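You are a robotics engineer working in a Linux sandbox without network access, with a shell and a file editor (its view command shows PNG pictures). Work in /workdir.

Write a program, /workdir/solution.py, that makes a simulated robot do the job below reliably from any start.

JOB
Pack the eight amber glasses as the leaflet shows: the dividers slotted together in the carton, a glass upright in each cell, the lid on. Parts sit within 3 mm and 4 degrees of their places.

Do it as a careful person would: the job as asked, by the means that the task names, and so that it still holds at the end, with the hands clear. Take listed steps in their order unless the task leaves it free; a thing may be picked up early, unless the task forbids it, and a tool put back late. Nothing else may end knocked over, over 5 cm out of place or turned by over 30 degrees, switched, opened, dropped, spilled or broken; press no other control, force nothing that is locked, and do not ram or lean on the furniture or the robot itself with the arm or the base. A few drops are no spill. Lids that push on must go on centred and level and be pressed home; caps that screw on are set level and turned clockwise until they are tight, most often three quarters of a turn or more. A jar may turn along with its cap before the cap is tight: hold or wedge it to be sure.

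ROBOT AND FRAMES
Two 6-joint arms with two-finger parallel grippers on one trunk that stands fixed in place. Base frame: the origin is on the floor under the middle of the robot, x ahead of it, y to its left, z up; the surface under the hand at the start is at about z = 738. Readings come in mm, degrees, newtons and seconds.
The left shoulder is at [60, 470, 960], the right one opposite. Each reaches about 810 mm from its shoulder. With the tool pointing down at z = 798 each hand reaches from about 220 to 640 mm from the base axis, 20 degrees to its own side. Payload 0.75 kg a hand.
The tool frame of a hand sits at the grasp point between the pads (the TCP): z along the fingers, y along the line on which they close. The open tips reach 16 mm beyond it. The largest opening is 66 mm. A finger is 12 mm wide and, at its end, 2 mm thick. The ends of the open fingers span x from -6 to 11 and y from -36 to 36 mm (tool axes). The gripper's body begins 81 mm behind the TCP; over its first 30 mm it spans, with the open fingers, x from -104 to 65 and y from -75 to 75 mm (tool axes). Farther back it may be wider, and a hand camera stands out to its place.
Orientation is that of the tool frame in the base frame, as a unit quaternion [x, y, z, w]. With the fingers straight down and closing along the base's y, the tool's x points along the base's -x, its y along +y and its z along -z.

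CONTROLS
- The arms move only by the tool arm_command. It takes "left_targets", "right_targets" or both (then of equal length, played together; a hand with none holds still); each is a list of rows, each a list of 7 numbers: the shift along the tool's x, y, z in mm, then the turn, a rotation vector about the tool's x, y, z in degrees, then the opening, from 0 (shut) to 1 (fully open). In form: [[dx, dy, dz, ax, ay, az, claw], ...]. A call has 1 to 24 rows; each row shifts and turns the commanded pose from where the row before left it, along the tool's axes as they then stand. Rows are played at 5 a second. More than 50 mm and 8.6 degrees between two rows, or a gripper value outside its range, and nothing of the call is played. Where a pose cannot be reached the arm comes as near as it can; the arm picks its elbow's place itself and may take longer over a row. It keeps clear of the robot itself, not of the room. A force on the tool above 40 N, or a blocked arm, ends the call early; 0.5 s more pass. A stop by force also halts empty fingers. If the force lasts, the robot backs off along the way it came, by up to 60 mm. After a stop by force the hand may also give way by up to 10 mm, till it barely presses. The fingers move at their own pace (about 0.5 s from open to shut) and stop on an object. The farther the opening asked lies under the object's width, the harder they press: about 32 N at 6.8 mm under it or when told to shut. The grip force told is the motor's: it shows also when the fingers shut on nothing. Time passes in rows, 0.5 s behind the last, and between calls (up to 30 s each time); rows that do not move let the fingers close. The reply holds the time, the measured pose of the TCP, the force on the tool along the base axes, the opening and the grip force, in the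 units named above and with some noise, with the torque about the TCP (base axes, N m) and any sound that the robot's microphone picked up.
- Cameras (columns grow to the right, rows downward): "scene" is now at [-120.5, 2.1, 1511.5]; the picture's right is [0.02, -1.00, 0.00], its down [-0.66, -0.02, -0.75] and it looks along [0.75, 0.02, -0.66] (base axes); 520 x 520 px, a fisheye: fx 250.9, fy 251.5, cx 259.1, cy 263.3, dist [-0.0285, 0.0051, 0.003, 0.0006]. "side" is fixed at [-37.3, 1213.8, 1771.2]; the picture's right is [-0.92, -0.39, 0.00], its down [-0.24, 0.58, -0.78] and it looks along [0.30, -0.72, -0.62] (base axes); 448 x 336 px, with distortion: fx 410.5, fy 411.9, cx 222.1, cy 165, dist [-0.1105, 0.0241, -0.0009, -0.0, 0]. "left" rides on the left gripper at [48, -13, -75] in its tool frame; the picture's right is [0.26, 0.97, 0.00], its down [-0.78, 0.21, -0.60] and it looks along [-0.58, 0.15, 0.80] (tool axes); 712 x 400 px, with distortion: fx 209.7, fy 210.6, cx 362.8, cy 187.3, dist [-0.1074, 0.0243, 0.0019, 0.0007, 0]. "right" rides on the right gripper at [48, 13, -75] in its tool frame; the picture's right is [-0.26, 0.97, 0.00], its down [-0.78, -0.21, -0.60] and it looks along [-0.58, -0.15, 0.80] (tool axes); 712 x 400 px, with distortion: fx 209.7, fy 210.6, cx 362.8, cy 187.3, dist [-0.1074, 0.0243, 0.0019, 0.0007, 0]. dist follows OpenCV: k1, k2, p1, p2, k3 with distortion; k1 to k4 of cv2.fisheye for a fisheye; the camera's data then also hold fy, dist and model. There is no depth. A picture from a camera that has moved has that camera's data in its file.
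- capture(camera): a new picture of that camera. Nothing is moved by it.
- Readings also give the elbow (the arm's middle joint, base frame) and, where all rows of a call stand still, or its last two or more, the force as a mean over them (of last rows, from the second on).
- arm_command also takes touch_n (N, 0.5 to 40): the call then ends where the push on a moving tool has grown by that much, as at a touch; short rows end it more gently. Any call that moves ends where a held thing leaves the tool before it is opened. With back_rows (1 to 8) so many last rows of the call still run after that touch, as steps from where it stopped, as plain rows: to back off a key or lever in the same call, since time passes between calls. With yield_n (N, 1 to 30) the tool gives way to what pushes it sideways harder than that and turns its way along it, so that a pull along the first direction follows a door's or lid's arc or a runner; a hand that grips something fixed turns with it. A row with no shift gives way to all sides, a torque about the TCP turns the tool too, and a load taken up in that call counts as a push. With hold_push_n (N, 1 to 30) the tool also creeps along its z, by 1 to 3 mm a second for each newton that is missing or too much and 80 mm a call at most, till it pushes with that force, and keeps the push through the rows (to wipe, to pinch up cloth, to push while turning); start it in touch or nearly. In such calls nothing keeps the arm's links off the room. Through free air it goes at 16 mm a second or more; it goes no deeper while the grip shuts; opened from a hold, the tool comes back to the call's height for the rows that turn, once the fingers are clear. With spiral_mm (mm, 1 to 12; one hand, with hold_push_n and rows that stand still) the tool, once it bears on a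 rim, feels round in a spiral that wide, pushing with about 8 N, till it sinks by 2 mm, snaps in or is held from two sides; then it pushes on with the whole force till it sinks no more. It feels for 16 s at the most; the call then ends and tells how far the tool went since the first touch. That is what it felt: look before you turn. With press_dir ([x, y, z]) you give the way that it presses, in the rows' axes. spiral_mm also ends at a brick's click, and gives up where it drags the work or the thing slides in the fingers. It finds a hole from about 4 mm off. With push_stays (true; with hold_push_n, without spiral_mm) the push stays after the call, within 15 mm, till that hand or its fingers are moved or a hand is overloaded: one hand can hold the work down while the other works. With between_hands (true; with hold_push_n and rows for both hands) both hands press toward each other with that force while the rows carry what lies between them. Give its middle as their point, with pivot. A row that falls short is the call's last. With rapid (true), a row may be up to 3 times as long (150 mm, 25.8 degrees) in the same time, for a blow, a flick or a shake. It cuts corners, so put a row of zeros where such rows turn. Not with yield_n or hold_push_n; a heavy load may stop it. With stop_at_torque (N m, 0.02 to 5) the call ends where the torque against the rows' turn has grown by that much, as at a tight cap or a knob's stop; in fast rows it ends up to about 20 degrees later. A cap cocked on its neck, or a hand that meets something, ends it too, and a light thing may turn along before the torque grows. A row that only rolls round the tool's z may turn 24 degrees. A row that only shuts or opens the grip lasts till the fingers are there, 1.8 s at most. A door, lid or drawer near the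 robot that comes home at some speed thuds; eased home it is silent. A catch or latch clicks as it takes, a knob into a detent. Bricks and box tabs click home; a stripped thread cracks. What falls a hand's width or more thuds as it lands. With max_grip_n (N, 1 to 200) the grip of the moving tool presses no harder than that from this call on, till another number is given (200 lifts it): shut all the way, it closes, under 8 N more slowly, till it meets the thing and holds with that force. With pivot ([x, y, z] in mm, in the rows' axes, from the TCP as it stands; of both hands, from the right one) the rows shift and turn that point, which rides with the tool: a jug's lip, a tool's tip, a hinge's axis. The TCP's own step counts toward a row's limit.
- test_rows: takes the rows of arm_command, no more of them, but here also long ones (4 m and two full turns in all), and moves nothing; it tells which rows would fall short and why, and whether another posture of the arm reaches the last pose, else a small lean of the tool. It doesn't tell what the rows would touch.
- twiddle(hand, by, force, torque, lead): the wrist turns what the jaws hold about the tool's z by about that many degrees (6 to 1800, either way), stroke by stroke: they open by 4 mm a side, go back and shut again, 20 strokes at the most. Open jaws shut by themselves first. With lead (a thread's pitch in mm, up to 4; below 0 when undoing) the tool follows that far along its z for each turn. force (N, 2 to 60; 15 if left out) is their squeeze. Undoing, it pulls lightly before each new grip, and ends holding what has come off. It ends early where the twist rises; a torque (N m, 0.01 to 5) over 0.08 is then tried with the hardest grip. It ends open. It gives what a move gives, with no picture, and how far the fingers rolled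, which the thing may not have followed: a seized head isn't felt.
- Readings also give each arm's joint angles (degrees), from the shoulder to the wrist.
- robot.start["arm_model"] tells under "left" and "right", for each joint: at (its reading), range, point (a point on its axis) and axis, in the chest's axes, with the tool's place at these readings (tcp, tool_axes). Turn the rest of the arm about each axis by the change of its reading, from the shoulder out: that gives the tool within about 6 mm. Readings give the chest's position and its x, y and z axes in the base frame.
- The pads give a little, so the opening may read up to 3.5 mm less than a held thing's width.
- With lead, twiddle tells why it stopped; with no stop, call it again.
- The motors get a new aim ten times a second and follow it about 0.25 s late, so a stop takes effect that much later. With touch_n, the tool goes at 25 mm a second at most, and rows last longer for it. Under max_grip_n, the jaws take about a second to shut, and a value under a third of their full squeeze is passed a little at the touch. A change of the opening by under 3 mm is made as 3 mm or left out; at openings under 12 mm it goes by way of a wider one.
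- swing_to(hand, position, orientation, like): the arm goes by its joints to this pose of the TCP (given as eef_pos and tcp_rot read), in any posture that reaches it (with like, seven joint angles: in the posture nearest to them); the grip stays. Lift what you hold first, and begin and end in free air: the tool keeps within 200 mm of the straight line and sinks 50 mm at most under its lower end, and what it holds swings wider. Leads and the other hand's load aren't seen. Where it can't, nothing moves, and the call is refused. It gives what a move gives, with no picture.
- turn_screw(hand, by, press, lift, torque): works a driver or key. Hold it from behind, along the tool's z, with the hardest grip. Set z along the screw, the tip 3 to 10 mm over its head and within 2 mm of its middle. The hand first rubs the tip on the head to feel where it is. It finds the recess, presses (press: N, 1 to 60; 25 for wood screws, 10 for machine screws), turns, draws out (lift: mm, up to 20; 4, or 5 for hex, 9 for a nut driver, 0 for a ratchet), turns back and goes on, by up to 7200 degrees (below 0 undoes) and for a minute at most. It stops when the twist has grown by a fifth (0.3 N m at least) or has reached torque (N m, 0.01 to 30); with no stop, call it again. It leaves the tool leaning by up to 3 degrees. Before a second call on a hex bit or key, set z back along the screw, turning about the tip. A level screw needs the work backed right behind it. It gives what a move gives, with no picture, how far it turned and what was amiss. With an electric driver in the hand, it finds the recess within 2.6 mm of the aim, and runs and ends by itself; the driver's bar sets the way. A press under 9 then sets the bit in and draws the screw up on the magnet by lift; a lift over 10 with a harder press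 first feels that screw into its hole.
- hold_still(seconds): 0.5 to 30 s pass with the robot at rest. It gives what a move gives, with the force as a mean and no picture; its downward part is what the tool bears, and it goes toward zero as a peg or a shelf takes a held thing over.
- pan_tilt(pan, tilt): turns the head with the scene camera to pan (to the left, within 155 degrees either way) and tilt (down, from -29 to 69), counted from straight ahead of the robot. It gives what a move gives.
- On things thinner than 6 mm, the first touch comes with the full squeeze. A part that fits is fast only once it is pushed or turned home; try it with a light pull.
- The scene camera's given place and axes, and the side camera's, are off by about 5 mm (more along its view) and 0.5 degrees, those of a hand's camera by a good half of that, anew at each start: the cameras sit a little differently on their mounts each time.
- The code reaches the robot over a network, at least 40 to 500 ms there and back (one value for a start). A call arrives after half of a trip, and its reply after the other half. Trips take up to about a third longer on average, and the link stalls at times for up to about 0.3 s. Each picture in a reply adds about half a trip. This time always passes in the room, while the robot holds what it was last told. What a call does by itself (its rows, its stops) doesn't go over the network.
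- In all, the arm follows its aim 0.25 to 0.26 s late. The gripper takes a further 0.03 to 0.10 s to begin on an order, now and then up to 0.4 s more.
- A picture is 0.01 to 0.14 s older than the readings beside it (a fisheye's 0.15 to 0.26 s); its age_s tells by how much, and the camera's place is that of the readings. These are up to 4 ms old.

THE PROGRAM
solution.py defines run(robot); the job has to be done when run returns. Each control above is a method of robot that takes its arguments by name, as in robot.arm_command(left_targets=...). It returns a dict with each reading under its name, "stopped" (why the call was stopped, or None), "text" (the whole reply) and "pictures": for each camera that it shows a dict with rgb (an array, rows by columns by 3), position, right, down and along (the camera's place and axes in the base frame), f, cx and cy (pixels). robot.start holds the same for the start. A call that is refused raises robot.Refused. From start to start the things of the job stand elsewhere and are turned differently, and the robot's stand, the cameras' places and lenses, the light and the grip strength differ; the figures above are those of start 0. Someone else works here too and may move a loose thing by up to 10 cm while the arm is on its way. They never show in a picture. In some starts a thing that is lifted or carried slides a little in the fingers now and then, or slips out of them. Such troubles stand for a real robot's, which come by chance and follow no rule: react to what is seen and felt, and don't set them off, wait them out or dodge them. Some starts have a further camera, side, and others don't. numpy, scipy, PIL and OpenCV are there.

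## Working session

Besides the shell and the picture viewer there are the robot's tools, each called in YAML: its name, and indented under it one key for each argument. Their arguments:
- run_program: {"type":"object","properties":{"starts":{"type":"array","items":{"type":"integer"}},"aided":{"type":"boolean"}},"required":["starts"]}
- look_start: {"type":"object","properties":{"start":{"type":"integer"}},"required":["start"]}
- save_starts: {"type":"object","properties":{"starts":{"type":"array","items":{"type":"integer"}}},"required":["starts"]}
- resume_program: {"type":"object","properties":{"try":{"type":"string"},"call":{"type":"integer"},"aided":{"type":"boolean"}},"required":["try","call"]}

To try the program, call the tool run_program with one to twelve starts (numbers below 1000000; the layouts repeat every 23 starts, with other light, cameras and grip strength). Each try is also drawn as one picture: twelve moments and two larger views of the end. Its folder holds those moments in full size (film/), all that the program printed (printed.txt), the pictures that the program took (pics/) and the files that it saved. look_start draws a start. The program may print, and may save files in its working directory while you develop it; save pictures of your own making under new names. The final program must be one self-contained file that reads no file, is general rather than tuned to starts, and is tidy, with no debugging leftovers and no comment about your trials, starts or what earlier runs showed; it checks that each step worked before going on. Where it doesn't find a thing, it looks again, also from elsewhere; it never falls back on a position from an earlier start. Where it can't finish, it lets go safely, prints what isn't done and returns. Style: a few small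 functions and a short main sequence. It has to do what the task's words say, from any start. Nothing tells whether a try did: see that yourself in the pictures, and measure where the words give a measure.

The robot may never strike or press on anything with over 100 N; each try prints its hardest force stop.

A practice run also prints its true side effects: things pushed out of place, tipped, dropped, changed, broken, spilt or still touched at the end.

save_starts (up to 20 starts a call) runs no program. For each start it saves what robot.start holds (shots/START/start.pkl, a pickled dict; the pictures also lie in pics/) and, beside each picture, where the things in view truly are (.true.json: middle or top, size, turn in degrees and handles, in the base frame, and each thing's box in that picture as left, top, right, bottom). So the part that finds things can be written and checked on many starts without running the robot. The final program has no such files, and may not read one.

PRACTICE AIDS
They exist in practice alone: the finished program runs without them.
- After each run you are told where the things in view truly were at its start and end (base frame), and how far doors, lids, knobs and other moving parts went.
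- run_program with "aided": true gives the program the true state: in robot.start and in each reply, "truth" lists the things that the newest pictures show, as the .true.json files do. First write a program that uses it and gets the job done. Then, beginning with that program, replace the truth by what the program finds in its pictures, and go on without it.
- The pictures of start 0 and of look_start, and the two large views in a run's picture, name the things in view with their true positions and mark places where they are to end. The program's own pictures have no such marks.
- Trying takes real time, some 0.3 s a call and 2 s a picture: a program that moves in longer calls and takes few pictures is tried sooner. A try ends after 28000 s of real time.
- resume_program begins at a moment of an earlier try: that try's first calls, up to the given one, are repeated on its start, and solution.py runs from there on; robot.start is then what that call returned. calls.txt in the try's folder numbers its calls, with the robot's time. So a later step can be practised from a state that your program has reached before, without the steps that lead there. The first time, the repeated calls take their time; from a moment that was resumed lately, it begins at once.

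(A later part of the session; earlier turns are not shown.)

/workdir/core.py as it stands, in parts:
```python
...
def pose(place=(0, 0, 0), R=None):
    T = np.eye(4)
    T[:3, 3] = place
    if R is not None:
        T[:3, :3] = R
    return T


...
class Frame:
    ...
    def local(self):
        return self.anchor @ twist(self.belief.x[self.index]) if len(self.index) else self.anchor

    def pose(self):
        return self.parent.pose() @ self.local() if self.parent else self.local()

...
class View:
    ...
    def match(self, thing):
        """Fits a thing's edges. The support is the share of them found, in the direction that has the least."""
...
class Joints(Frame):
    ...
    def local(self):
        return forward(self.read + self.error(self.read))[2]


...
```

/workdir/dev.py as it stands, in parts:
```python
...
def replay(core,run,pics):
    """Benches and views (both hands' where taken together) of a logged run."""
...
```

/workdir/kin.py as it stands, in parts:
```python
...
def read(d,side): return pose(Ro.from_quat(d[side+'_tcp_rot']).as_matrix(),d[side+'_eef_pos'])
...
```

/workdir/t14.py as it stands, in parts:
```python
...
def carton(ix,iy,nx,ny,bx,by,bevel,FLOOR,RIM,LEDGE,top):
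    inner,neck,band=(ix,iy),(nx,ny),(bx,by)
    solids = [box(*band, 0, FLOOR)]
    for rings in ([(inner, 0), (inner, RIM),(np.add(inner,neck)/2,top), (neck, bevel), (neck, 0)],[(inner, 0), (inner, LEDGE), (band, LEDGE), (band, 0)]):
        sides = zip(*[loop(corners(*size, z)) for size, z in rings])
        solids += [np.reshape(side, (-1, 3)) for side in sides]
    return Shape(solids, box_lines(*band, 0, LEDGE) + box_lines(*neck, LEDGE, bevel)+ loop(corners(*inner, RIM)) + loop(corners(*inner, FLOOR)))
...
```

run_program:
  starts: [321,298,275,252,248,231,281,220]
  aided: true

```text
start 321: the program ran to its end; ended at 587 s after 255 calls; force stops 0; side effects: none; picture: runs/034_start321/film.png
truly, at the start (base frame, mm): glassware carton middle [544.0, -146.0, 762.0], turned 88.0 degrees; long divider middle [574.0, -449.0, 766.0], turned 1.0 degrees; short divider middle [573.0, -353.0, 766.0], turned 1.0 degrees; short divider middle [573.0, -385.0, 766.0], turned 1.0 degrees; short divider middle [574.0, -417.0, 766.0], turned 1.0 degrees; amber glass middle [570.0, 41.0, 772.0], turned 132.0 degrees; amber glass middle [352.0, 40.0, 772.0], turned 91.0 degrees; amber glass middle [699.0, 107.0, 772.0], turned -148.0 degrees; amber glass middle [487.0, 54.0, 772.0], turned -74.0 degrees; amber glass middle [610.0, 236.0, 772.0], turned -103.0 degrees; amber glass middle [474.0, 190.0, 772.0], turned 8.0 degrees; amber glass middle [315.0, -139.0, 772.0], turned -61.0 degrees; amber glass middle [680.0, -194.0, 772.0], turned 174.0 degrees; carton lid middle [566.0, -569.0, 777.0], turned -8.0 degrees; slotted block middle [574.0, -401.0, 743.0], turned 1.0 degrees; arrow block middle [481.0, 326.0, 761.0], turned -87.0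 degrees
truly, at the end (base frame, mm): glassware carton middle [376.0, -97.0, 762.0], turned -1.0 degrees; long divider middle [377.0, -96.0, 762.0], turned -1.0 degrees; short divider middle [377.0, -97.0, 762.0], turned 89.0 degrees; short divider middle [317.0, -96.0, 762.0], turned 89.0 degrees; short divider middle [438.0, -96.0, 762.0], turned 89.0 degrees; amber glass middle [570.0, 41.0, 772.0], turned 132.0 degrees; amber glass middle [352.0, 40.0, 772.0], turned 91.0 degrees; amber glass middle [699.0, 107.0, 772.0], turned -148.0 degrees; amber glass middle [487.0, 54.0, 772.0], turned -74.0 degrees; amber glass middle [610.0, 236.0, 772.0], turned -103.0 degrees; amber glass middle [474.0, 190.0, 772.0], turned 8.0 degrees; amber glass middle [355.0, 205.0, 772.0], turned -120.0 degrees; amber glass middle [680.0, -194.0, 772.0], turned 174.0 degrees; carton lid middle [566.0, -569.0, 777.0], turned -8.0 degrees; letter f block middle [483.0, 406.0, 761.0], turned -94.0 degrees; letter o block middle [484.0, 486.0, 761.0], turned -93.0 degrees
Trying again: the left arm was stopped: stopped in row 4 (left hand): the held thing left the tool; the commanded pose is now the measured one.
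The glasses are packed.

start 298: the program ran to its end; ended at 550 s after 251 calls; force stops 0; side effects: none; picture: runs/034_start298/film.png
truly, at the start (base frame, mm): glassware carton middle [544.0, -146.0, 779.0], turned 88.0 degrees; long divider middle [574.0, -449.0, 783.0], turned 1.0 degrees; short divider middle [573.0, -353.0, 783.0], turned 1.0 degrees; short divider middle [573.0, -385.0, 783.0], turned 1.0 degrees; short divider middle [574.0, -417.0, 783.0], turned 1.0 degrees; amber glass middle [570.0, 41.0, 789.0], turned 132.0 degrees; amber glass middle [352.0, 40.0, 789.0], turned 91.0 degrees; amber glass middle [699.0, 107.0, 789.0], turned -148.0 degrees; amber glass middle [487.0, 54.0, 789.0], turned -74.0 degrees; amber glass middle [610.0, 236.0, 789.0], turned -103.0 degrees; amber glass middle [474.0, 190.0, 789.0], turned 8.0 degrees; amber glass middle [315.0, -139.0, 789.0], turned -61.0 degrees; amber glass middle [680.0, -194.0, 789.0], turned 174.0 degrees; carton lid middle [566.0, -569.0, 794.0], turned -8.0 degrees; sign base middle [520.0, 725.0, 837.0], turned -91.0 degrees; letter o block middle [484.0, 486.0, 778.0], turned -93.0 degrees
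truly, at the end (base frame, mm): glassware carton middle [393.0, -88.0, 779.0], turned -1.0 degrees; long divider middle [394.0, -88.0, 779.0], turned -1.0 degrees; short divider middle [394.0, -88.0, 779.0], turned 89.0 degrees; short divider middle [334.0, -87.0, 779.0], turned 89.0 degrees; short divider middle [454.0, -89.0, 779.0], turned 89.0 degrees; amber glass middle [570.0, 41.0, 789.0], turned 132.0 degrees; amber glass middle [352.0, 40.0, 789.0], turned 91.0 degrees; amber glass middle [699.0, 107.0, 789.0], turned -148.0 degrees; amber glass middle [487.0, 54.0, 789.0], turned -74.0 degrees; amber glass middle [610.0, 236.0, 789.0], turned -103.0 degrees; amber glass middle [474.0, 190.0, 789.0], turned 8.0 degrees; amber glass middle [351.0, 169.0, 789.0], turned 9.0 degrees; amber glass middle [680.0, -194.0, 789.0], turned 174.0 degrees; carton lid middle [566.0, -569.0, 794.0], turned -8.0 degrees; letter f block middle [483.0, 406.0, 778.0], turned -94.0 degrees; letter o block middle [484.0, 486.0, 778.0], turned -93.0 degrees
The glasses are packed.

start 275: the program ran to its end; ended at 505 s after 232 calls; force stops 0; side effects: none; picture: runs/034_start275/film.png
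truly, at the start (base frame, mm): glassware carton middle [544.0, -146.0, 762.0], turned 88.0 degrees; long divider middle [574.0, -449.0, 766.0], turned 1.0 degrees; short divider middle [573.0, -353.0, 766.0], turned 1.0 degrees; short divider middle [573.0, -385.0, 766.0], turned 1.0 degrees; short divider middle [574.0, -417.0, 766.0], turned 1.0 degrees; amber glass middle [570.0, 41.0, 772.0], turned 132.0 degrees; amber glass middle [352.0, 40.0, 772.0], turned 91.0 degrees; amber glass middle [699.0, 107.0, 772.0], turned -148.0 degrees; amber glass middle [487.0, 54.0, 772.0], turned -74.0 degrees; amber glass middle [610.0, 236.0, 772.0], turned -103.0 degrees; amber glass middle [474.0, 190.0, 772.0], turned 8.0 degrees; amber glass middle [315.0, -139.0, 772.0], turned -61.0 degrees; amber glass middle [680.0, -194.0, 772.0], turned 174.0 degrees; carton lid middle [566.0, -569.0, 777.0], turned -8.0 degrees; arrow block middle [481.0, 326.0, 761.0], turned -87.0 degrees; slotted block middle [574.0, -401.0, 743.0], turned 1.0 degrees
truly, at the end (base frame, mm): glassware carton middle [386.0, -92.0, 762.0], turned -1.0 degrees; long divider middle [387.0, -92.0, 762.0], turned -1.0 degrees; short divider middle [386.0, -92.0, 762.0], turned 89.0 degrees; short divider middle [327.0, -91.0, 762.0], turned 90.0 degrees; short divider middle [446.0, -93.0, 762.0], turned 90.0 degrees; amber glass middle [570.0, 41.0, 772.0], turned 132.0 degrees; amber glass middle [352.0, 40.0, 772.0], turned 91.0 degrees; amber glass middle [699.0, 107.0, 772.0], turned -148.0 degrees; amber glass middle [487.0, 54.0, 772.0], turned -74.0 degrees; amber glass middle [610.0, 236.0, 772.0], turned -103.0 degrees; amber glass middle [474.0, 190.0, 772.0], turned 8.0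 degrees; amber glass middle [356.0, 174.0, 772.0], turned -100.0 degrees; amber glass middle [680.0, -194.0, 772.0], turned 174.0 degrees; carton lid middle [566.0, -569.0, 777.0], turned -8.0 degrees; letter f block middle [483.0, 406.0, 761.0], turned -94.0 degrees; letter o block middle [484.0, 486.0, 761.0], turned -93.0 degrees
The glasses are packed.

start 252: the program ran to its end; ended at 616 s after 287 calls; force stops 0; side effects: none; picture: runs/034_start252/film.png
truly, at the start (base frame, mm): glassware carton middle [544.0, -146.0, 762.0], turned 88.0 degrees; long divider middle [574.0, -449.0, 766.0], turned 1.0 degrees; short divider middle [573.0, -353.0, 766.0], turned 1.0 degrees; short divider middle [573.0, -385.0, 766.0], turned 1.0 degrees; short divider middle [574.0, -417.0, 766.0], turned 1.0 degrees; amber glass middle [570.0, 41.0, 772.0], turned 132.0 degrees; amber glass middle [352.0, 40.0, 772.0], turned 91.0 degrees; amber glass middle [699.0, 107.0, 772.0], turned -148.0 degrees; amber glass middle [487.0, 54.0, 772.0], turned -74.0 degrees; amber glass middle [610.0, 236.0, 772.0], turned -103.0 degrees; amber glass middle [474.0, 190.0, 772.0], turned 8.0 degrees; amber glass middle [315.0, -139.0, 772.0], turned -61.0 degrees; amber glass middle [680.0, -194.0, 772.0], turned 174.0 degrees; carton lid middle [566.0, -569.0, 777.0], turned -8.0 degrees; arrow block middle [481.0, 326.0, 761.0], turned -87.0 degrees; slotted block middle [574.0, -401.0, 743.0], turned 1.0 degrees
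truly, at the end (base frame, mm): glassware carton middle [336.0, -133.0, 762.0], turned 91.0 degrees; long divider middle [336.0, -134.0, 762.0], turned 91.0 degrees; short divider middle [336.0, -133.0, 762.0], turned 1.0 degrees; short divider middle [337.0, -193.0, 762.0], turned 0.0 degrees; short divider middle [335.0, -74.0, 762.0], turned 0.0 degrees; amber glass middle [570.0, 41.0, 772.0], turned 132.0 degrees; amber glass middle [352.0, 40.0, 772.0], turned 91.0 degrees; amber glass middle [699.0, 107.0, 772.0], turned -148.0 degrees; amber glass middle [487.0, 54.0, 772.0], turned -74.0 degrees; amber glass middle [610.0, 236.0, 772.0], turned -103.0 degrees; amber glass middle [474.0, 190.0, 772.0], turned 8.0 degrees; amber glass middle [215.0, -120.0, 751.0], turned -96.0 degrees; amber glass middle [680.0, -194.0, 772.0], turned 174.0 degrees; carton lid middle [566.0, -569.0, 777.0], turned -8.0 degrees; letter f block middle [483.0, 406.0, 761.0], turned -94.0 degrees; letter o block middle [484.0, 486.0, 761.0], turned -93.0 degrees
Trying again: the left arm was stopped: stopped in row 4 (left hand): the held thing left the tool; the commanded pose is now the measured one.
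The glasses are packed.

start 248: the program ran to its end; ended at 376 s after 180 calls; force stops 0; side effects: none; picture: runs/034_start248/film.png
truly, at the start (base frame, mm): glassware carton middle [407.0, -84.0, 774.0], turned -163.0 degrees; long divider middle [535.0, -315.0, 778.0], turned -4.0 degrees; short divider middle [541.0, -220.0, 778.0], turned -4.0 degrees; short divider middle [539.0, -251.0, 778.0], turned -4.0 degrees; short divider middle [537.0, -283.0, 778.0], turned -4.0 degrees; amber glass middle [456.0, 187.0, 784.0], turned 95.0 degrees; amber glass middle [547.0, 234.0, 784.0], turned -155.0 degrees; amber glass middle [730.0, 305.0, 784.0], turned 91.0 degrees; amber glass middle [689.0, -73.0, 784.0], turned 135.0 degrees; amber glass middle [650.0, 307.0, 784.0], turned 99.0 degrees; amber glass middle [516.0, 390.0, 784.0], turned -163.0 degrees; amber glass middle [349.0, 296.0, 784.0], turned 94.0 degrees; amber glass middle [584.0, 91.0, 784.0], turned -160.0 degrees; carton lid middle [599.0, -496.0, 789.0], turned 174.0 degrees; slotted block middle [538.0, -267.0, 755.0], turned -4.0 degrees; arrow block middle [454.0, 459.0, 773.0], turned -84.0 degrees
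truly, at the end (base frame, mm): glassware carton middle [409.0, -80.0, 774.0], turned -163.0 degrees; long divider middle [410.0, -79.0, 774.0], turned 17.0 degrees; short divider middle [467.0, -62.0, 774.0], turned 107.0 degrees; short divider middle [353.0, -96.0, 774.0], turned 108.0 degrees; short divider middle [410.0, -79.0, 774.0], turned 107.0 degrees; amber glass middle [456.0, 187.0, 784.0], turned 95.0 degrees; amber glass middle [547.0, 234.0, 784.0], turned -155.0 degrees; amber glass middle [730.0, 305.0, 784.0], turned 91.0 degrees; amber glass middle [689.0, -73.0, 784.0], turned 135.0 degrees; amber glass middle [650.0, 307.0, 784.0], turned 99.0 degrees; amber glass middle [516.0, 390.0, 784.0], turned -163.0 degrees; amber glass middle [349.0, 296.0, 784.0], turned 94.0 degrees; amber glass middle [584.0, 91.0, 784.0], turned -160.0 degrees; carton lid middle [599.0, -496.0, 789.0], turned 174.0 degrees; arrow block middle [454.0, 459.0, 773.0], turned -84.0 degrees; letter f block middle [452.0, 539.0, 773.0], turned -92.0 degrees
The glasses are packed.

start 231: the program ran to its end; ended at 493 s after 229 calls; force stops 0; side effects: none; picture: runs/034_start231/film.png
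truly, at the start (base frame, mm): glassware carton middle [423.0, -113.0, 776.0], turned 30.0 degrees; long divider middle [614.0, -373.0, 780.0], turned -2.0 degrees; short divider middle [617.0, -277.0, 780.0], turned -2.0 degrees; short divider middle [616.0, -309.0, 780.0], turned -2.0 degrees; short divider middle [615.0, -341.0, 780.0], turned -2.0 degrees; amber glass middle [647.0, -51.0, 786.0], turned -177.0 degrees; amber glass middle [643.0, 296.0, 786.0], turned 158.0 degrees; amber glass middle [615.0, 123.0, 786.0], turned -139.0 degrees; amber glass middle [466.0, 239.0, 786.0], turned 114.0 degrees; amber glass middle [394.0, 149.0, 786.0], turned -8.0 degrees; amber glass middle [447.0, 77.0, 786.0], turned -177.0 degrees; amber glass middle [616.0, -149.0, 786.0], turned -52.0 degrees; amber glass middle [579.0, 234.0, 786.0], turned 1.0 degrees; carton lid middle [687.0, -498.0, 791.0], turned -2.0 degrees; arrow block middle [465.0, 367.0, 775.0], turned -82.0 degrees; letter f block middle [461.0, 447.0, 775.0], turned -90.0 degrees
truly, at the end (base frame, mm): glassware carton middle [310.0, -49.0, 776.0], turned 91.0 degrees; long divider middle [311.0, -48.0, 776.0], turned 91.0 degrees; short divider middle [312.0, -108.0, 776.0], turned 1.0 degrees; short divider middle [311.0, -48.0, 776.0], turned 1.0 degrees; short divider middle [310.0, 12.0, 776.0], turned 2.0 degrees; amber glass middle [647.0, -51.0, 786.0], turned -177.0 degrees; amber glass middle [643.0, 296.0, 786.0], turned 158.0 degrees; amber glass middle [615.0, 123.0, 786.0], turned -139.0 degrees; amber glass middle [466.0, 239.0, 786.0], turned 114.0 degrees; amber glass middle [394.0, 149.0, 786.0], turned -8.0 degrees; amber glass middle [447.0, 77.0, 786.0], turned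 -177.0 degrees; amber glass middle [616.0, -149.0, 786.0], turned -52.0 degrees; amber glass middle [579.0, 234.0, 786.0], turned 1.0 degrees; carton lid middle [687.0, -498.0, 791.0], turned -2.0 degrees; letter f block middle [461.0, 447.0, 775.0], turned -90.0 degrees; letter o block middle [457.0, 527.0, 775.0], turned -88.0 degrees
The glasses are packed.

start 281: the program ran to its end; ended at 525 s after 251 calls; force stops 0; side effects: none; picture: runs/034_start281/film.png
truly, at the start (base frame, mm): glassware carton middle [553.0, -176.0, 769.0], turned 8.0 degrees; long divider middle [538.0, -429.0, 773.0], turned -1.0 degrees; short divider middle [540.0, -333.0, 773.0], turned -1.0 degrees; short divider middle [539.0, -365.0, 773.0], turned -1.0 degrees; short divider middle [538.0, -397.0, 773.0], turned -1.0 degrees; amber glass middle [422.0, 1.0, 779.0], turned 150.0 degrees; amber glass middle [317.0, 33.0, 779.0], turned -153.0 degrees; amber glass middle [425.0, 197.0, 779.0], turned 92.0 degrees; amber glass middle [552.0, 46.0, 779.0], turned -18.0 degrees; amber glass middle [568.0, 152.0, 779.0], turned 104.0 degrees; amber glass middle [654.0, 190.0, 779.0], turned 153.0 degrees; amber glass middle [644.0, 47.0, 779.0], turned 160.0 degrees; amber glass middle [728.0, 244.0, 779.0], turned 85.0 degrees; carton lid middle [521.0, -595.0, 784.0], turned 37.0 degrees; arrow block middle [485.0, 330.0, 768.0], turned -87.0 degrees; letter f block middle [488.0, 410.0, 768.0], turned -95.0 degrees
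truly, at the end (base frame, mm): glassware carton middle [313.0, -64.0, 769.0], turned 89.0 degrees; long divider middle [312.0, -65.0, 769.0], turned 89.0 degrees; short divider middle [313.0, -64.0, 769.0], turned -1.0 degrees; short divider middle [314.0, -4.0, 769.0], turned -1.0 degrees; short divider middle [312.0, -124.0, 769.0], turned -1.0 degrees; amber glass middle [452.0, 98.0, 779.0], turned 160.0 degrees; amber glass middle [349.0, 171.0, 779.0], turned -142.0 degrees; amber glass middle [425.0, 197.0, 779.0], turned 92.0 degrees; amber glass middle [552.0, 46.0, 779.0], turned -18.0 degrees; amber glass middle [568.0, 152.0, 779.0], turned 104.0 degrees; amber glass middle [654.0, 190.0, 779.0], turned 153.0 degrees; amber glass middle [644.0, 47.0, 779.0], turned 160.0 degrees; amber glass middle [728.0, 244.0, 779.0], turned 85.0 degrees; carton lid middle [521.0, -595.0, 784.0], turned 37.0 degrees; letter f block middle [488.0, 410.0, 768.0], turned -95.0 degrees; letter o block middle [490.0, 490.0, 768.0], turned -93.0 degrees
The glasses are packed.

start 220: the program ran to its end; ended at 431 s after 199 calls; force stops 0; side effects: none; picture: runs/034_start220/film.png
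truly, at the start (base frame, mm): glassware carton middle [492.0, 13.0, 768.0], turned -91.0 degrees; long divider middle [435.0, -274.0, 772.0], turned 14.0 degrees; short divider middle [412.0, -181.0, 772.0], turned 14.0 degrees; short divider middle [420.0, -212.0, 772.0], turned 14.0 degrees; short divider middle [428.0, -243.0, 772.0], turned 14.0 degrees; amber glass middle [652.0, -151.0, 779.0], turned -131.0 degrees; amber glass middle [612.0, 55.0, 779.0], turned 27.0 degrees; amber glass middle [375.0, 334.0, 779.0], turned -11.0 degrees; amber glass middle [335.0, 60.0, 779.0], turned 163.0 degrees; amber glass middle [434.0, 210.0, 779.0], turned -99.0 degrees; amber glass middle [584.0, 342.0, 779.0], turned 64.0 degrees; amber glass middle [486.0, 440.0, 779.0], turned 27.0 degrees; amber glass middle [292.0, 217.0, 779.0], turned -55.0 degrees; carton lid middle [527.0, -467.0, 783.0], turned 66.0 degrees; slotted block middle [424.0, -228.0, 749.0], turned 14.0 degrees; arrow block middle [450.0, 513.0, 767.0], turned -86.0 degrees
truly, at the end (base frame, mm): glassware carton middle [400.0, -43.0, 768.0], turned -165.0 degrees; long divider middle [399.0, -44.0, 768.0], turned 14.0 degrees; short divider middle [399.0, -43.0, 769.0], turned 104.0 degrees; short divider middle [341.0, -58.0, 769.0], turned 105.0 degrees; short divider middle [457.0, -30.0, 768.0], turned 105.0 degrees; amber glass middle [652.0, -151.0, 779.0], turned -131.0 degrees; amber glass middle [612.0, 55.0, 779.0], turned 27.0 degrees; amber glass middle [375.0, 334.0, 779.0], turned -11.0 degrees; amber glass middle [335.0, 60.0, 779.0], turned 163.0 degrees; amber glass middle [434.0, 210.0, 779.0], turned -99.0 degrees; amber glass middle [584.0, 342.0, 779.0], turned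 64.0 degrees; amber glass middle [486.0, 440.0, 779.0], turned 27.0 degrees; amber glass middle [292.0, 217.0, 779.0], turned -55.0 degrees; carton lid middle [527.0, -467.0, 783.0], turned 66.0 degrees; arrow block middle [450.0, 513.0, 767.0], turned -86.0 degrees; letter f block middle [451.0, 593.0, 767.0], turned -94.0 degrees
The glasses are packed.
```

```bash
cd /workdir; for d in runs/034_*; do echo -n "${d: -3}: "; grep -A2 -E "PROVOKE|SWAY" $d/log.txt | sed -E 's/^\[[0-9|]+\] +//; s/see carton.* long (SLID )?[^[]*\[([^ ]+ [^ ]+).*/\1(\2)/; s/offset \[([^ ]+ [^ ]+ [^ ]+).*/[\1]/; s/PROVOKE/| P/' | grep -v "^--" | tr '\n' ' '; echo; done; grep -E "CARRY|TROUBLE|locate glass" runs/034_start252/log.txt | cut -c1-150 | sed -n 9,30p
```

```text
220: | P -3.6 (.3 -.6) [-1.4 -.4 13.9] | P 3.7 (-.3 0) [1.5 .4 16.8] | P -3.5 (.1 .4) [-.8 -1.5 13.1] 
231: | P -3.8 (.2 -.3) [-2.8 -1.9 24] SWAY 3 (-.4 1.8) [-1.4 .2 17.3] | P 3.8 (.2 -.4) [1.1 -.2 17.1] | P -3.5 (.2 0) [-3.1 -1.2 23] SWAY 3 (.1 .8) [-2.3 -.2 23.3] SWAY 4 (.2 .3) [-2.3 0 23.6] 
248: | P 2.4 (.2 .3) [1.3 1.2 16.5] | P 2.3 (.1 .6) [.6 .7 16.5] | P -3.5 (-.2 -.2) [-1.4 -.3 16.8] 
252: | P -3.2 (.2 -.3) [-5.2 1.9 23.5] SWAY 3 (.4 -.6) [-6 1.3 23.7] SWAY 4 (.4 .2) [-7.1 1.7 23.8] | P 3.7 (-.3 .2) [2.1 .9 15.8] | P -3.6 (.1 -.8) [-5 .9 22.8] SWAY 3 (.1 -.3) [-6.6 1.3 23.2] SWAY 4 (.1 0) [-7.2 .9 23.3] 
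275: | P 2.1 (-.2 -2.7) [.8 .1 16.7] | P -3.4 (.1 .5) [-1.6 -1.4 15.1] | P -2.3 (0 0) [-.2 -.4 14.1] 
281: | P 2.7 (.5 -.1) [1.4 -.9 18.2] | P -3.3 (-.3 0) [-2 -.1 16.3] | P -2.5 (.2 -.4) [-2.5 -1.7 22.8] SWAY 3 (-.1 .3) [-.6 -1.5 16.4] 
298: | P 3.6 (.2 .4) [2.6 -1.4 24.2] SWAY 3 (.2 -.5) [2.6 -1 24.3] SWAY 4 (.1 .4) [2.1 -1.4 24.2] | P -3.7 (.1 1.1) [-1.9 -1.8 15.3] | P -3.9 (0 1.1) [-1.8 -1 18] 
321: | P 3.5 (-.5 -1) [.9 .2 16.6] | P -2.3 (.1 -1.2) [-1.5 -.2 13.8] | P 3.2 (-.1 0) [1.3 -.6 17] 
[16|6] == CARRY glass left cost 1.8 slant 28 [311.9 -139.4] [350 175.]
[24|8] TROUBLE the left arm was stopped: stopped in row 4 (left hand): the held thing left the tool; the commanded pose is now the measured one
[30|9] locate glass [1.61, 1.41] [225 -117.9 811.7 0 180 0]
[32|10] locate glass [1.75, 1.48, .85, .75] [265 -117.9 750.2 -124.7 0 129.8]
[34|11] locate glass [1.68, 1.42, 1.0, .99] [265 -117.9 749.5 -124.7 0 129.8]
[34|11] == CARRY carton right cost 1.0 slant 0 [542.9 -141.3] [330 -135.]
[56|18] == CARRY long right cost 1.3 slant 0 [575 -443.6] [330.8 -133.5]
[104|35] == CARRY short right cost 2.3 slant 10 [572.2 -346.2] [330.3 -131.6]
[171|64] == CARRY short right cost 2.3 slant 10 [573 -378.5] [333.2 -189.6]
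[209|79] == CARRY short right cost 1.8 slant 10 [573.7 -410.9] [332.8 -72.6]
```

```bash
cd /workdir; export OPENBLAS_NUM_THREADS=1; cat > t47.py <<'E'
"""The long divider's place before and after the first short one's last stop."""
import glob,re,numpy as np,sys,dev,core as c
A=[]
for f in sorted(sum([glob.glob(f'runs/{r}*/log.txt') for r in sys.argv[1:]],[])):
    L=[x for x in open(f).read().split('== CARRY ') if x.startswith('short')]
    if not L: continue
    rows=L[0].split('\n');o=[(int(re.match(r'\[\d+\|(\d+)',r)[1]),np.array(list(map(float,re.findall(r'offset \[(.*)\]',r)[0].split())))) for r in rows if '] offset' in r]
    for (i,a),(j,b) in zip(o,o[1:]):
        if 44<a[2]<50.1 and b[2]<45:
            try: R=dev.replay(c,f.split('/')[1],[i+1,j+1]);P=[next(R)[1] for _ in range(2)]
            except Exception as e: break
            l=[p.dividers[0].local()[:2,3] for p in P];dc=(c.inv(P[0].carton.pose())@P[1].carton.pose())[:2,3]
            A.append([*l[0],*l[1],*a[:2],*b[:2],*dc])
            if abs(l[1][1]-l[0][1])>1.3 or abs(l[0][1])>1.4: print(f[5:17],'long',l[0],l[1],'short',a[:2],b[:3],'carton',dc)
            break
A=np.array(A);print(len(A),A.std(0))
E
python3 t47.py 025 027 028 03
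```

```text
025_start208 long [-0.   0.3] [ 0.2 -1. ] short [ 0.3 -0.3] [ 0.8 -0.4 15.8] carton [ 0.3 -0.5]
025_start211 long [1.2 0.5] [ 0.9 -1. ] short [0.7 0.5] [ 0.2 -0.3 17. ] carton [-0.4 -0.1]
025_start214 long [-0.1  2. ] [ 0.1 -1.1] short [ 0.2 -0.5] [ 0.4 -0.1 15.9] carton [0.  0.6]
025_start216 long [ 1.  -1.2] [0.4 0.3] short [-2.  -0.6] [-1.1 -0.6 17.1] carton [-0.2 -1.5]
025_start231 long [-0.1 -1.2] [0.1 3.4] short [-0.2  0.8] [ 0.2  1.1 16.5] carton [-0.  -0.3]
027_start245 long [-0.8 -1.1] [-0.5  0.6] short [-0.4 -0.1] [ 0.2  1.1 17.1] carton [0.7 0. ]
027_start248 long [-0.1  1. ] [ 1.1 -3.4] short [0.1 0. ] [ 1.4  0.  15.4] carton [ 0.  -0.4]
028_start253 long [0.  1.1] [-0.1 -1.4] short [-0.8  0. ] [-0.8 -0.5 15.8] carton [-0.2 -1.1]
028_start260 long [0.5 1.3] [ 0.2 -0.5] short [0.6 0.1] [-0.4  0.4 15.7] carton [-0.3 -0.9]
030_start262 long [0.2 2.2] [0.3 1.4] short [0.4 0.2] [ 0.8 -0.7 15.5] carton [0.2 0.9]
030_start270 long [-0.7  1.1] [-0.5 -1.3] short [-0.6 -0.6] [-0.7 -0.6 16.2] carton [ 0.1 -0.7]
031_start279 long [-0.2 -1.2] [-0.2  1.6] short [ 0.5 -1.2] [-0.4  0.8 15.8] carton [ 0.1 -0.5]
031_start286 long [ 0.3 -1.7] [ 0.2 -4.1] short [-0.8  0.1] [ 0.  -3.8 16. ] carton [-0.2 -0.4]
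032_start281 long [0.3 1.4] [ 0.2 -1.6] short [ 0.5 -0.7] [ 0.2 -0.3 16.1] carton [ 0.1 -0.9]
032_start295 long [-0.3 -0.6] [-0.3  0.8] short [0.8 0.6] [-0.4  0.6 17.5] carton [0.2 0.2]
033_start315 long [-0.3  1.5] [0.1 1.4] short [1.  0.9] [ 0.8  0.5 17.2] carton [-0.   0.7]
033_start321 long [-0.7 -1.6] [-1.5 -7.8] short [-1.1 -0.7] [-2.7 -0.6 24. ] carton [-1.1 -1.4]
034_start275 long [-0.2 -2.1] [0.  0.6] short [ 0.6 -0.2] [ 0.8  0.1 16.7] carton [0.2 0.6]
92 [0.8 0.8 0.7 1.2 0.8 0.6 1.  0.9 0.5 0.7]
```

```bash
cd /workdir && cat which && ls && ls runs | tail -5 && wc -l src/*.py && cat src/h_*.py
```

```text
x3
__pycache__
bak
build.py
casesA.pkl
casesB.pkl
core.py
core_old.py
dev.py
dg.py
dry.py
e1.py
e2.py
e3.py
e4.py
ed.py
ev.sh
exact.py
f2.pkl
f5.pkl
fit0.py
kin.py
lg.sh
mont.py
ov.py
pics
runs
sh.py
shots
sm.sh
solution.py
sq
src
start0
t1.py
t10.py
t11.py
t12.py
t13.py
t14.py
t15.py
t16.py
t17.py
t18.py
t19.py
t2.py
t20.py
t21.py
t22.py
t23.py
t24.py
t25.py
t26.py
t27.py
t28.py
t29.py
t3.py
t30.py
t31.py
t32.py
t33.py
t34.py
t35.py
t36.py
t37.py
t38.py
t39.py
t4.py
t40.py
t41.py
t42.py
t43.py
t44.py
t45.py
t46.py
t47.py
t5.py
t6.py
t7.py
t8.py
t9.py
v
vis.py
which
x1.py
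x2.py
x3.py
x4.py
034_start252
034_start275
034_start281
034_start298
034_start321
  100 src/a_geometry.py
  161 src/b_shapes.py
   77 src/c_belief.py
  224 src/d_view.py
  187 src/e_arm.py
  199 src/f_bench.py
  180 src/g_plan.py
  184 src/h_handle.py
  167 src/i_job.py
 1479 total
# ---------------------------------------------------------------- handling


def take(bench, carry):
    arm, thing, how = carry.arm, carry.thing, carry.how
    arm.opening = FULL_OPENING
    overviews = [bench.aloft(thing.pose() @ carry.grip @ pose([0, 0, -back])) for back in (130, 70, 0)]
    bench.travel(arm, next((T for T in overviews if arm.margin(T) > 0), overviews[-1]))
    thing.loosen(sliding(thing, 1))
    bench.look([arm], thing, thing.parent)
    arm.opening = how.release if thing.parent is bench.carton else how.opening
    arm.move(bench.aloft(thing.pose() @ carry.grip, 125), raised(thing.pose() @ carry.grip, 30), step=20)
    bench.look([arm], thing, thing.parent)
    arm.settle(thing.pose() @ carry.grip, PAD, 1.3)
    log("at", six(inv(carry.grip) @ arm.tool.seen_from(thing)))  #DEV
    arm.grip(0, max_grip_n=how.force)
    log("grip", arm.width)  #DEV
    if not arm.holds(how.width):
        arm.grip(how.release)
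        bench.report({thing} & set(bench.table.contents()))
        raise Trouble("the fingers missed a part")
    disturb(bench, thing.parent)
    held, pinched = thing.seen_from(arm.tool), apply(carry.grip, PAD)
    thing.attach(arm.tool, spread(0.2, 0.2, pose(pinched)), pose([0, -apply(held, pinched)[1], 0]) @ held)
    thing.loosen(sliding(thing, 1.2))


def disturb(bench, base):
    """Allows for the slight shifts of a rack or carton, and of the dividers in it, that a touch causes."""
    if base is not bench.table:
        base.loosen(sliding(base, 0.6))
        for divider in set(base.contents()) & set(bench.dividers):
            divider.loosen(sliding(divider, 1))


def check_load(bench, carry, eyes):
    """Measures a held part and what it goes into. On the table it may be set down unseen."""
    if not carry.arm.holds(carry.how.width):
        raise Trouble("a part slipped from the fingers")
    carry.thing.loosen(sliding(carry.thing, 0.8))
    if carry.base is bench.carton:
        bench.look(eyes, carry.thing, bench.carton, *bench.dividers[:carry.thing.shape is SHORT])
    else:
        bench.measure([carry.arm.look()], [carry.thing])
    log("offset", six(carry.offset()))  #DEV


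def line_up(bench, carry, eyes, height):
    play = carry.how.play[0]
    for _ in range(4):
        carry.settle(height, 0.8 * play)
        check_load(bench, carry, eyes)
        if norm(carry.offset()[:2, 3]) < play and lean(carry.offset()) < 1.5 * DEG:
            break


def lower(bench, carry, eyes, height, sway):
    """Lowers a part, swaying it so far along the carton against its error; true if it gets down to the height."""
    aside = pose(-np.sign(carry.offset()[0, 3]) * sway * carry.base.pose()[:3, 0])
    detour = 3 * [aside @ carry.goal(height)] if sway else []
    carry.arm.move(*detour, carry.goal(height), step=2 if carry.thing.shape is SHORT else 5, free=False)
    disturb(bench, carry.base)
    check_load(bench, carry, eyes)
    return max(carry.offset()[2, 3] - height, lean(carry.offset()) / DEG) < (8 if carry.thing.shape is GLASS else 3)


def feed_in(bench, carry, eyes):
    """Lowers a part into the carton stop by stop; false if it catches. Slots that are half engaged are eased on."""
    above, *stops = carry.how.stops
    line_up(bench, carry, eyes, above)
    for height in stops:
        sways = (0, 3, 4) if carry.thing.shape is SHORT and height == stops[-1] else (0,)
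        if not any(lower(bench, carry, eyes, height, sway) for sway in sways):
            carry.arm.move(raised(carry.arm.tool.pose(), above - height), step=4, free=False)
            return False
    return True


def release(bench, carry):
    arm, thing, how = carry.arm, carry.thing, carry.how
    carry.settle(2.5, how.play[1] if carry.base is bench.carton else 3)
    arm.move(carry.goal(-how.press), step=2, free=False)
    log("down", six(carry.offset()))  #DEV
    offset, level = untwist(inv(carry.seat) @ thing.seen_from(carry.base)), np.array([1, 1, 0, 0, 0, 1])
    doubt = np.abs(offset) * (1 - level) * (carry.base is bench.carton and offset[2] > 2)
    room = 1 if thing.shape in (SHORT, LID) else np.inf
    thing.attach(carry.base, spread(0.3, 0.2) + np.diag(doubt), carry.seat @ twist(offset.clip(-room, room) * level))
    thing.loosen(sliding(thing, 2))
    disturb(bench, carry.base)
    if thing.shape is LONG:
        arm.grip(8)
    arm.grip(how.release)
    arm.move(raised(arm.tool.pose(), 24), step=5)
    arm.opening = FULL_OPENING
    arm.move(bench.aloft(arm.tool.pose(), 140))


def hoist(bench, carry):
    carry.arm.move(raised(carry.arm.tool.pose(), 24), step=8, free=False)
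    bench.travel(carry.arm, bench.aloft(carry.goal(0)))


def put(bench, carry):
    """Carries a held part to its seat. One that is nearly there is only set right, aiming against its last drift."""
    arm, eyes = carry.arm, [carry.arm]
    shift, turn = untwist(carry.offset()).reshape(2, 3)
    far = norm(shift) > 12 or shift[2] > 2.2 or norm(turn) > 15 * DEG
    if far:
        hoist(bench, carry)
    else:
        carry = carry._replace(seat=pose(-carry.thing.drift) @ carry.seat)
    if carry.base is bench.carton:
        helper = next(other for other in bench.arms if other is not arm)
        bench.travel(helper, watching_pose(bench, helper, carry))
        eyes.append(helper)
    check_load(bench, carry, eyes)
    if carry.base is bench.table:
        arm.move(carry.goal(15), step=15)
        check_load(bench, carry, eyes)
    elif far and not any(feed_in(bench, carry, eyes) for _ in range(4)):
        raise Trouble("a part keeps catching on its way in")
    release(bench, carry)
    bench.look(eyes, carry.thing)
    carry.thing.drift[:2] = carry.offset()[:2, 3].clip(-2.5, 2.5) * (0.1 if far else 0.6)
    log("END", six(carry.offset()), truth(bench, carry))  #DEV


def pick_up(bench, carry):
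    log("== CARRY", name(carry.thing), carry.arm.side, f"cost {carry.cost:.1f} slant {slant(carry.grip) / DEG:.0f}", carry.thing.pose()[:2, 3], (carry.base.pose() @ carry.seat)[:2, 3])  #DEV
    for arm in bench.arms:
        if arm is not carry.arm:
            bench.park(arm)
    if not bench.load(carry.arm):
        take(bench, carry)


def move_part(bench, carries):
    """Does the first of these carries."""
    carry = next(iter(carries), None)
    if carry is None:
        raise Trouble("no arm can reach a part or its place")
    pick_up(bench, carry)
    put(bench, carry)


def unload(bench):
    if bench.in_hand():
        move_part(bench, plan_set_down(bench, bench.in_hand()))


def draw_near(bench, glass):
    """Draws a glass that no hand reaches nearer with the lid. The other hand may have to pass the lid first."""
    carry, pull = plan_hook(bench, glass)
    if carry:
        pick_up(bench, carry)
        hoist(bench, carry)
        check_load(bench, carry, [carry.arm])
        carry.arm.move(*(pose(share * pull) @ carry.goal(0) for share in (0, 1, 0.8)), step=6, free=False)
        glass.attach(bench.table, sliding(glass, 10), pose(0.8 * pull) @ glass.local())
        glass.lost = True
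    move_part(bench, plan_set_down(bench, [bench.lid]) if carry else plan_pass(bench, bench.lid))


def note_fall(bench, thing):
    """A part that has left the fingers lies in the carton if it was above that, else it has to be searched for."""
    above = thing.seen_from(bench.carton)
    thing.attach(bench.table, spread(0, 0))
    thing.lost = True
    if thing is not bench.carton and np.all(np.abs(above[:2, 3]) < [105, 45]):
        thing.attach(bench.carton, spread(5, 3), flat(*above[:2, 3], bearing(above[:, 0]), FLOOR))


def recover(bench):
    """Brings both hands clear; what one still holds stays in it."""
    for arm in bench.arms:
        load = bench.load(arm)
        if load and not arm.holds(HANDLING[load.shape].width):
            note_fall(bench, load)
            with suppress(Trouble):
                arm.grip(HANDLING[load.shape].release)
        arm.move(bench.aloft(arm.tool.pose()), step=8)
    for arm in bench.arms:
        if not bench.load(arm):
            bench.park(arm)
```

```bash
cd /workdir && cat src/i_*.py && cat bak/stub.py && cat build.py
```

```text
# ---------------------------------------------------------------- the job

LONG_SEAT, LID_SEAT = flat(0, 0, z=FLOOR), flat(0, 0, z=27.3)
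SHORT_SEATS = [flat(x, 0, 90 * DEG, FLOOR) for x in (0, PITCH, -PITCH)]
LIMIT = 3.1             # a part that is seen farther off than this is not in its place


def miss(bench, thing, seat):
    """How far a thing is from a seat in the carton; a degree counts as 0.75 mm. A lid that is down centres itself."""
    if thing.lost or thing.parent is not bench.carton:
        return np.inf
    offset = inv(seat) @ thing.local()
    shift = apply(offset, thing.shape.middle) - thing.shape.middle
    turn = abs(wrap(bearing(offset[:, 0]), np.pi)) * (thing in bench.dividers)
    return max(norm(shift * ([0.4, 0.4, 1] if thing.shape is LID else 1)), 0.75 * max(lean(offset), turn) / DEG)


def cells(bench):
    """The glasses' seats, row by row, those farthest from the left arm first."""
    x, y, _ = np.where(apply(inv(bench.carton.pose()), bench.arms[1].shoulder) > 0, PITCH, -PITCH)
    return [flat(x * column, y * row, z=FLOOR) for row in (-0.5, 0.5) for column in (-1.5, -0.5, 0.5, 1.5)]


def inspect(bench):
    """Lets each hand's camera measure the carton and what is in it from two sides."""
    wanted = [bench.carton] + ([bench.lid] if bench.lid in bench.carton.contents() else bench.carton.contents())
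    missing = set(wanted)
    for thing in wanted[1:]:
        thing.loosen(sliding(thing, 1.5))
    for arm in bench.arms:
        for other in bench.arms:
            bench.park(other)
        for swing in (-20, 20):
            bench.travel(arm, bench.lookout(arm, bench.carton.pose()[:3, 3], swing))
            missing &= bench.measure([arm.look()], wanted)
    bench.report(missing)
    log("INSPECT", report(bench))  #DEV


def survey(bench):
    """Makes sure of all parts. As far to the right as the lid lies, there is no wall."""
    if not bench.complete():
        raise Trouble("not all parts are in sight")
    bench.arms[0].rightmost = min(RIGHT_SIDE, apply(bench.lid.pose(), LID.vertices)[:, 1].min() + 15)
    inspect(bench)
    return True


def bring_carton(bench):
    """Moves the carton to where both arms reach into it; true if it stands there already."""
    place, in_the_way = best_carton_place(bench)
    if bench.in_hand():
        in_the_way = [thing for thing in bench.in_hand() if thing is not bench.carton]
    if in_the_way:
        footprint = apply(place, grid(range(-140, 141, 20), range(-80, 81, 20)))
        move_part(bench, plan_set_down(bench, in_the_way, footprint))
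    elif place is not None:
        move_part(bench, plan_carries(bench, bench.carton, bench.table, [place]))
    return place is None


def fill(bench, things, seat):
    """Brings one of the things to a seat in the carton, or does what is needed to get at one."""
    if not things:
        raise Trouble("a part is not in sight")
    first, packed = things[0], [glass for glass in bench.glasses if glass in bench.carton.contents()]
    standing = [thing for thing in things if not lying(thing)]
    carries = [carry for thing in standing for carry in plan_carries(bench, thing, bench.carton, [seat])]
    carries.sort(key=lambda carry: carry.cost - 4 * slant(carry.grip) ** 2)     # far ones first, while there is room
    if first.shape is GLASS:
        carries = [carry for carry in carries if slant(carry.grip) < 52 * DEG]
        carries = carries or list(itertools.islice(plan_set_down(bench, things), 1))
        if not carries and first.parent is bench.table:
            draw_near(bench, first)
            raise Trouble("a glass was out of reach")
    elif first in bench.dividers and not carries:
        carries = plan_set_down(bench, sorted(packed, key=lambda glass: norm(glass.middle() - first.middle())))
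    move_part(bench, carries)


def open_seats(bench, shape, tolerance=None):
    """The seats that lack a well placed part of this shape, each with the parts that could go there."""
    seats = {LONG: [LONG_SEAT], SHORT: SHORT_SEATS, GLASS: cells(bench), LID: [LID_SEAT]}[shape]
    things, found = [thing for thing in bench.things if thing.shape is shape and thing.known()], []
    held = [thing for thing in things if thing in bench.in_hand()]
    spare = [thing for thing in things if all(miss(bench, thing, seat) > NEARLY for seat in seats)]
    for seat in seats:
        near = [thing for thing in things if miss(bench, thing, seat) <= NEARLY]
        if all(not held and miss(bench, thing, seat) > (tolerance or HANDLING[shape].tolerance) for thing in near):
            found.append((held or near or [thing for thing in spare if thing.parent is bench.carton] or spare, seat))
    return found


def pack(bench, shape):
    """Fills the first open seat, or sets its part right; true once all are seen to sit well."""
    if any(thing.shape is not shape for thing in bench.in_hand()):
        unload(bench)
    for things, seat in open_seats(bench, shape)[:1]:
        fill(bench, things, seat)
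    if not open_seats(bench, shape):
        inspect(bench)
    return not open_seats(bench, shape)


def recheck(bench):
    """Goes back to the dividers if the later work has shifted them; true if it has not."""
    shifted = open_seats(bench, LONG, LIMIT) + open_seats(bench, SHORT, LIMIT)
    for shape in (LONG, SHORT, GLASS) if shifted else ():
        see_through(bench, pack, shape)
    return not shifted


def see_through(bench, step, *details):
    """Repeats a step, with a fresh look each time, until it reports that it is done."""
    troubles = 0
    for _ in range(32):
        try:
            if troubles or not bench.complete():
                recover(bench)
            if troubles == 3:
                unload(bench)
            bench.review()
            if step(bench, *details):
                return
            troubles = 0
        except (Trouble, bench.robot.Refused) as trouble:
            log("TROUBLE", trouble)  #DEV
            troubles += 1
            if troubles == 6:
                raise Trouble(trouble) from None
            print(f"Trying again: {trouble}.")
    raise Trouble("a part does not stay in its place")


def withdraw(bench):
    """Sets down whatever is still held, and takes the hands away."""
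    for _ in range(3):
        with suppress(Trouble, bench.robot.Refused):
            for arm in filter(bench.load, bench.arms):
                if bench.load(arm).seen_from(bench.table)[2, 3] < 20:
                    arm.grip(FULL_OPENING)
            recover(bench)
            unload(bench)


STEPS = {
    "finding the parts": [survey],
    "bringing the carton within reach": [bring_carton],
    "the long divider": [pack, LONG],
    "the short dividers": [pack, SHORT],
    "the glasses": [pack, GLASS],
    "checking the dividers": [recheck],
    "the lid": [pack, LID],
}


def run(robot):
    bench, to_do = Bench(robot), list(STEPS)
    try:
        while to_do:
            see_through(bench, *STEPS[to_do[0]])
            to_do.pop(0)
    except Trouble as trouble:
        print(f"Stopping: {trouble}.")
    withdraw(bench)
    print(f"Not done: {', '.join(to_do)}." if to_do else "The glasses are packed.")
    log("FINISHED", to_do)  #DEV
import sys,importlib,traceback; sys.path.insert(0,'/workdir')
def run(robot):
    for m in('core','dev','x1','x2','x3','x4'): sys.modules.pop(m,None)
    import core,dev
    x=importlib.import_module(open('/workdir/which').read().strip())
    r=dev.Rec(robot,core)
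    try: x.run(r)
    except Exception: print(traceback.format_exc()[-600:]);log(traceback.format_exc())
    r.close()
import glob,sys
src='\n\n'.join(open(f).read() for f in sorted(glob.glob('/workdir/src/*.py')))
open('/workdir/core.py','w').write(src)
if 'final' in sys.argv:
    open('/workdir/solution.py','w').write(''.join(l for l in src.splitlines(True) if '#DEV' not in l))
```

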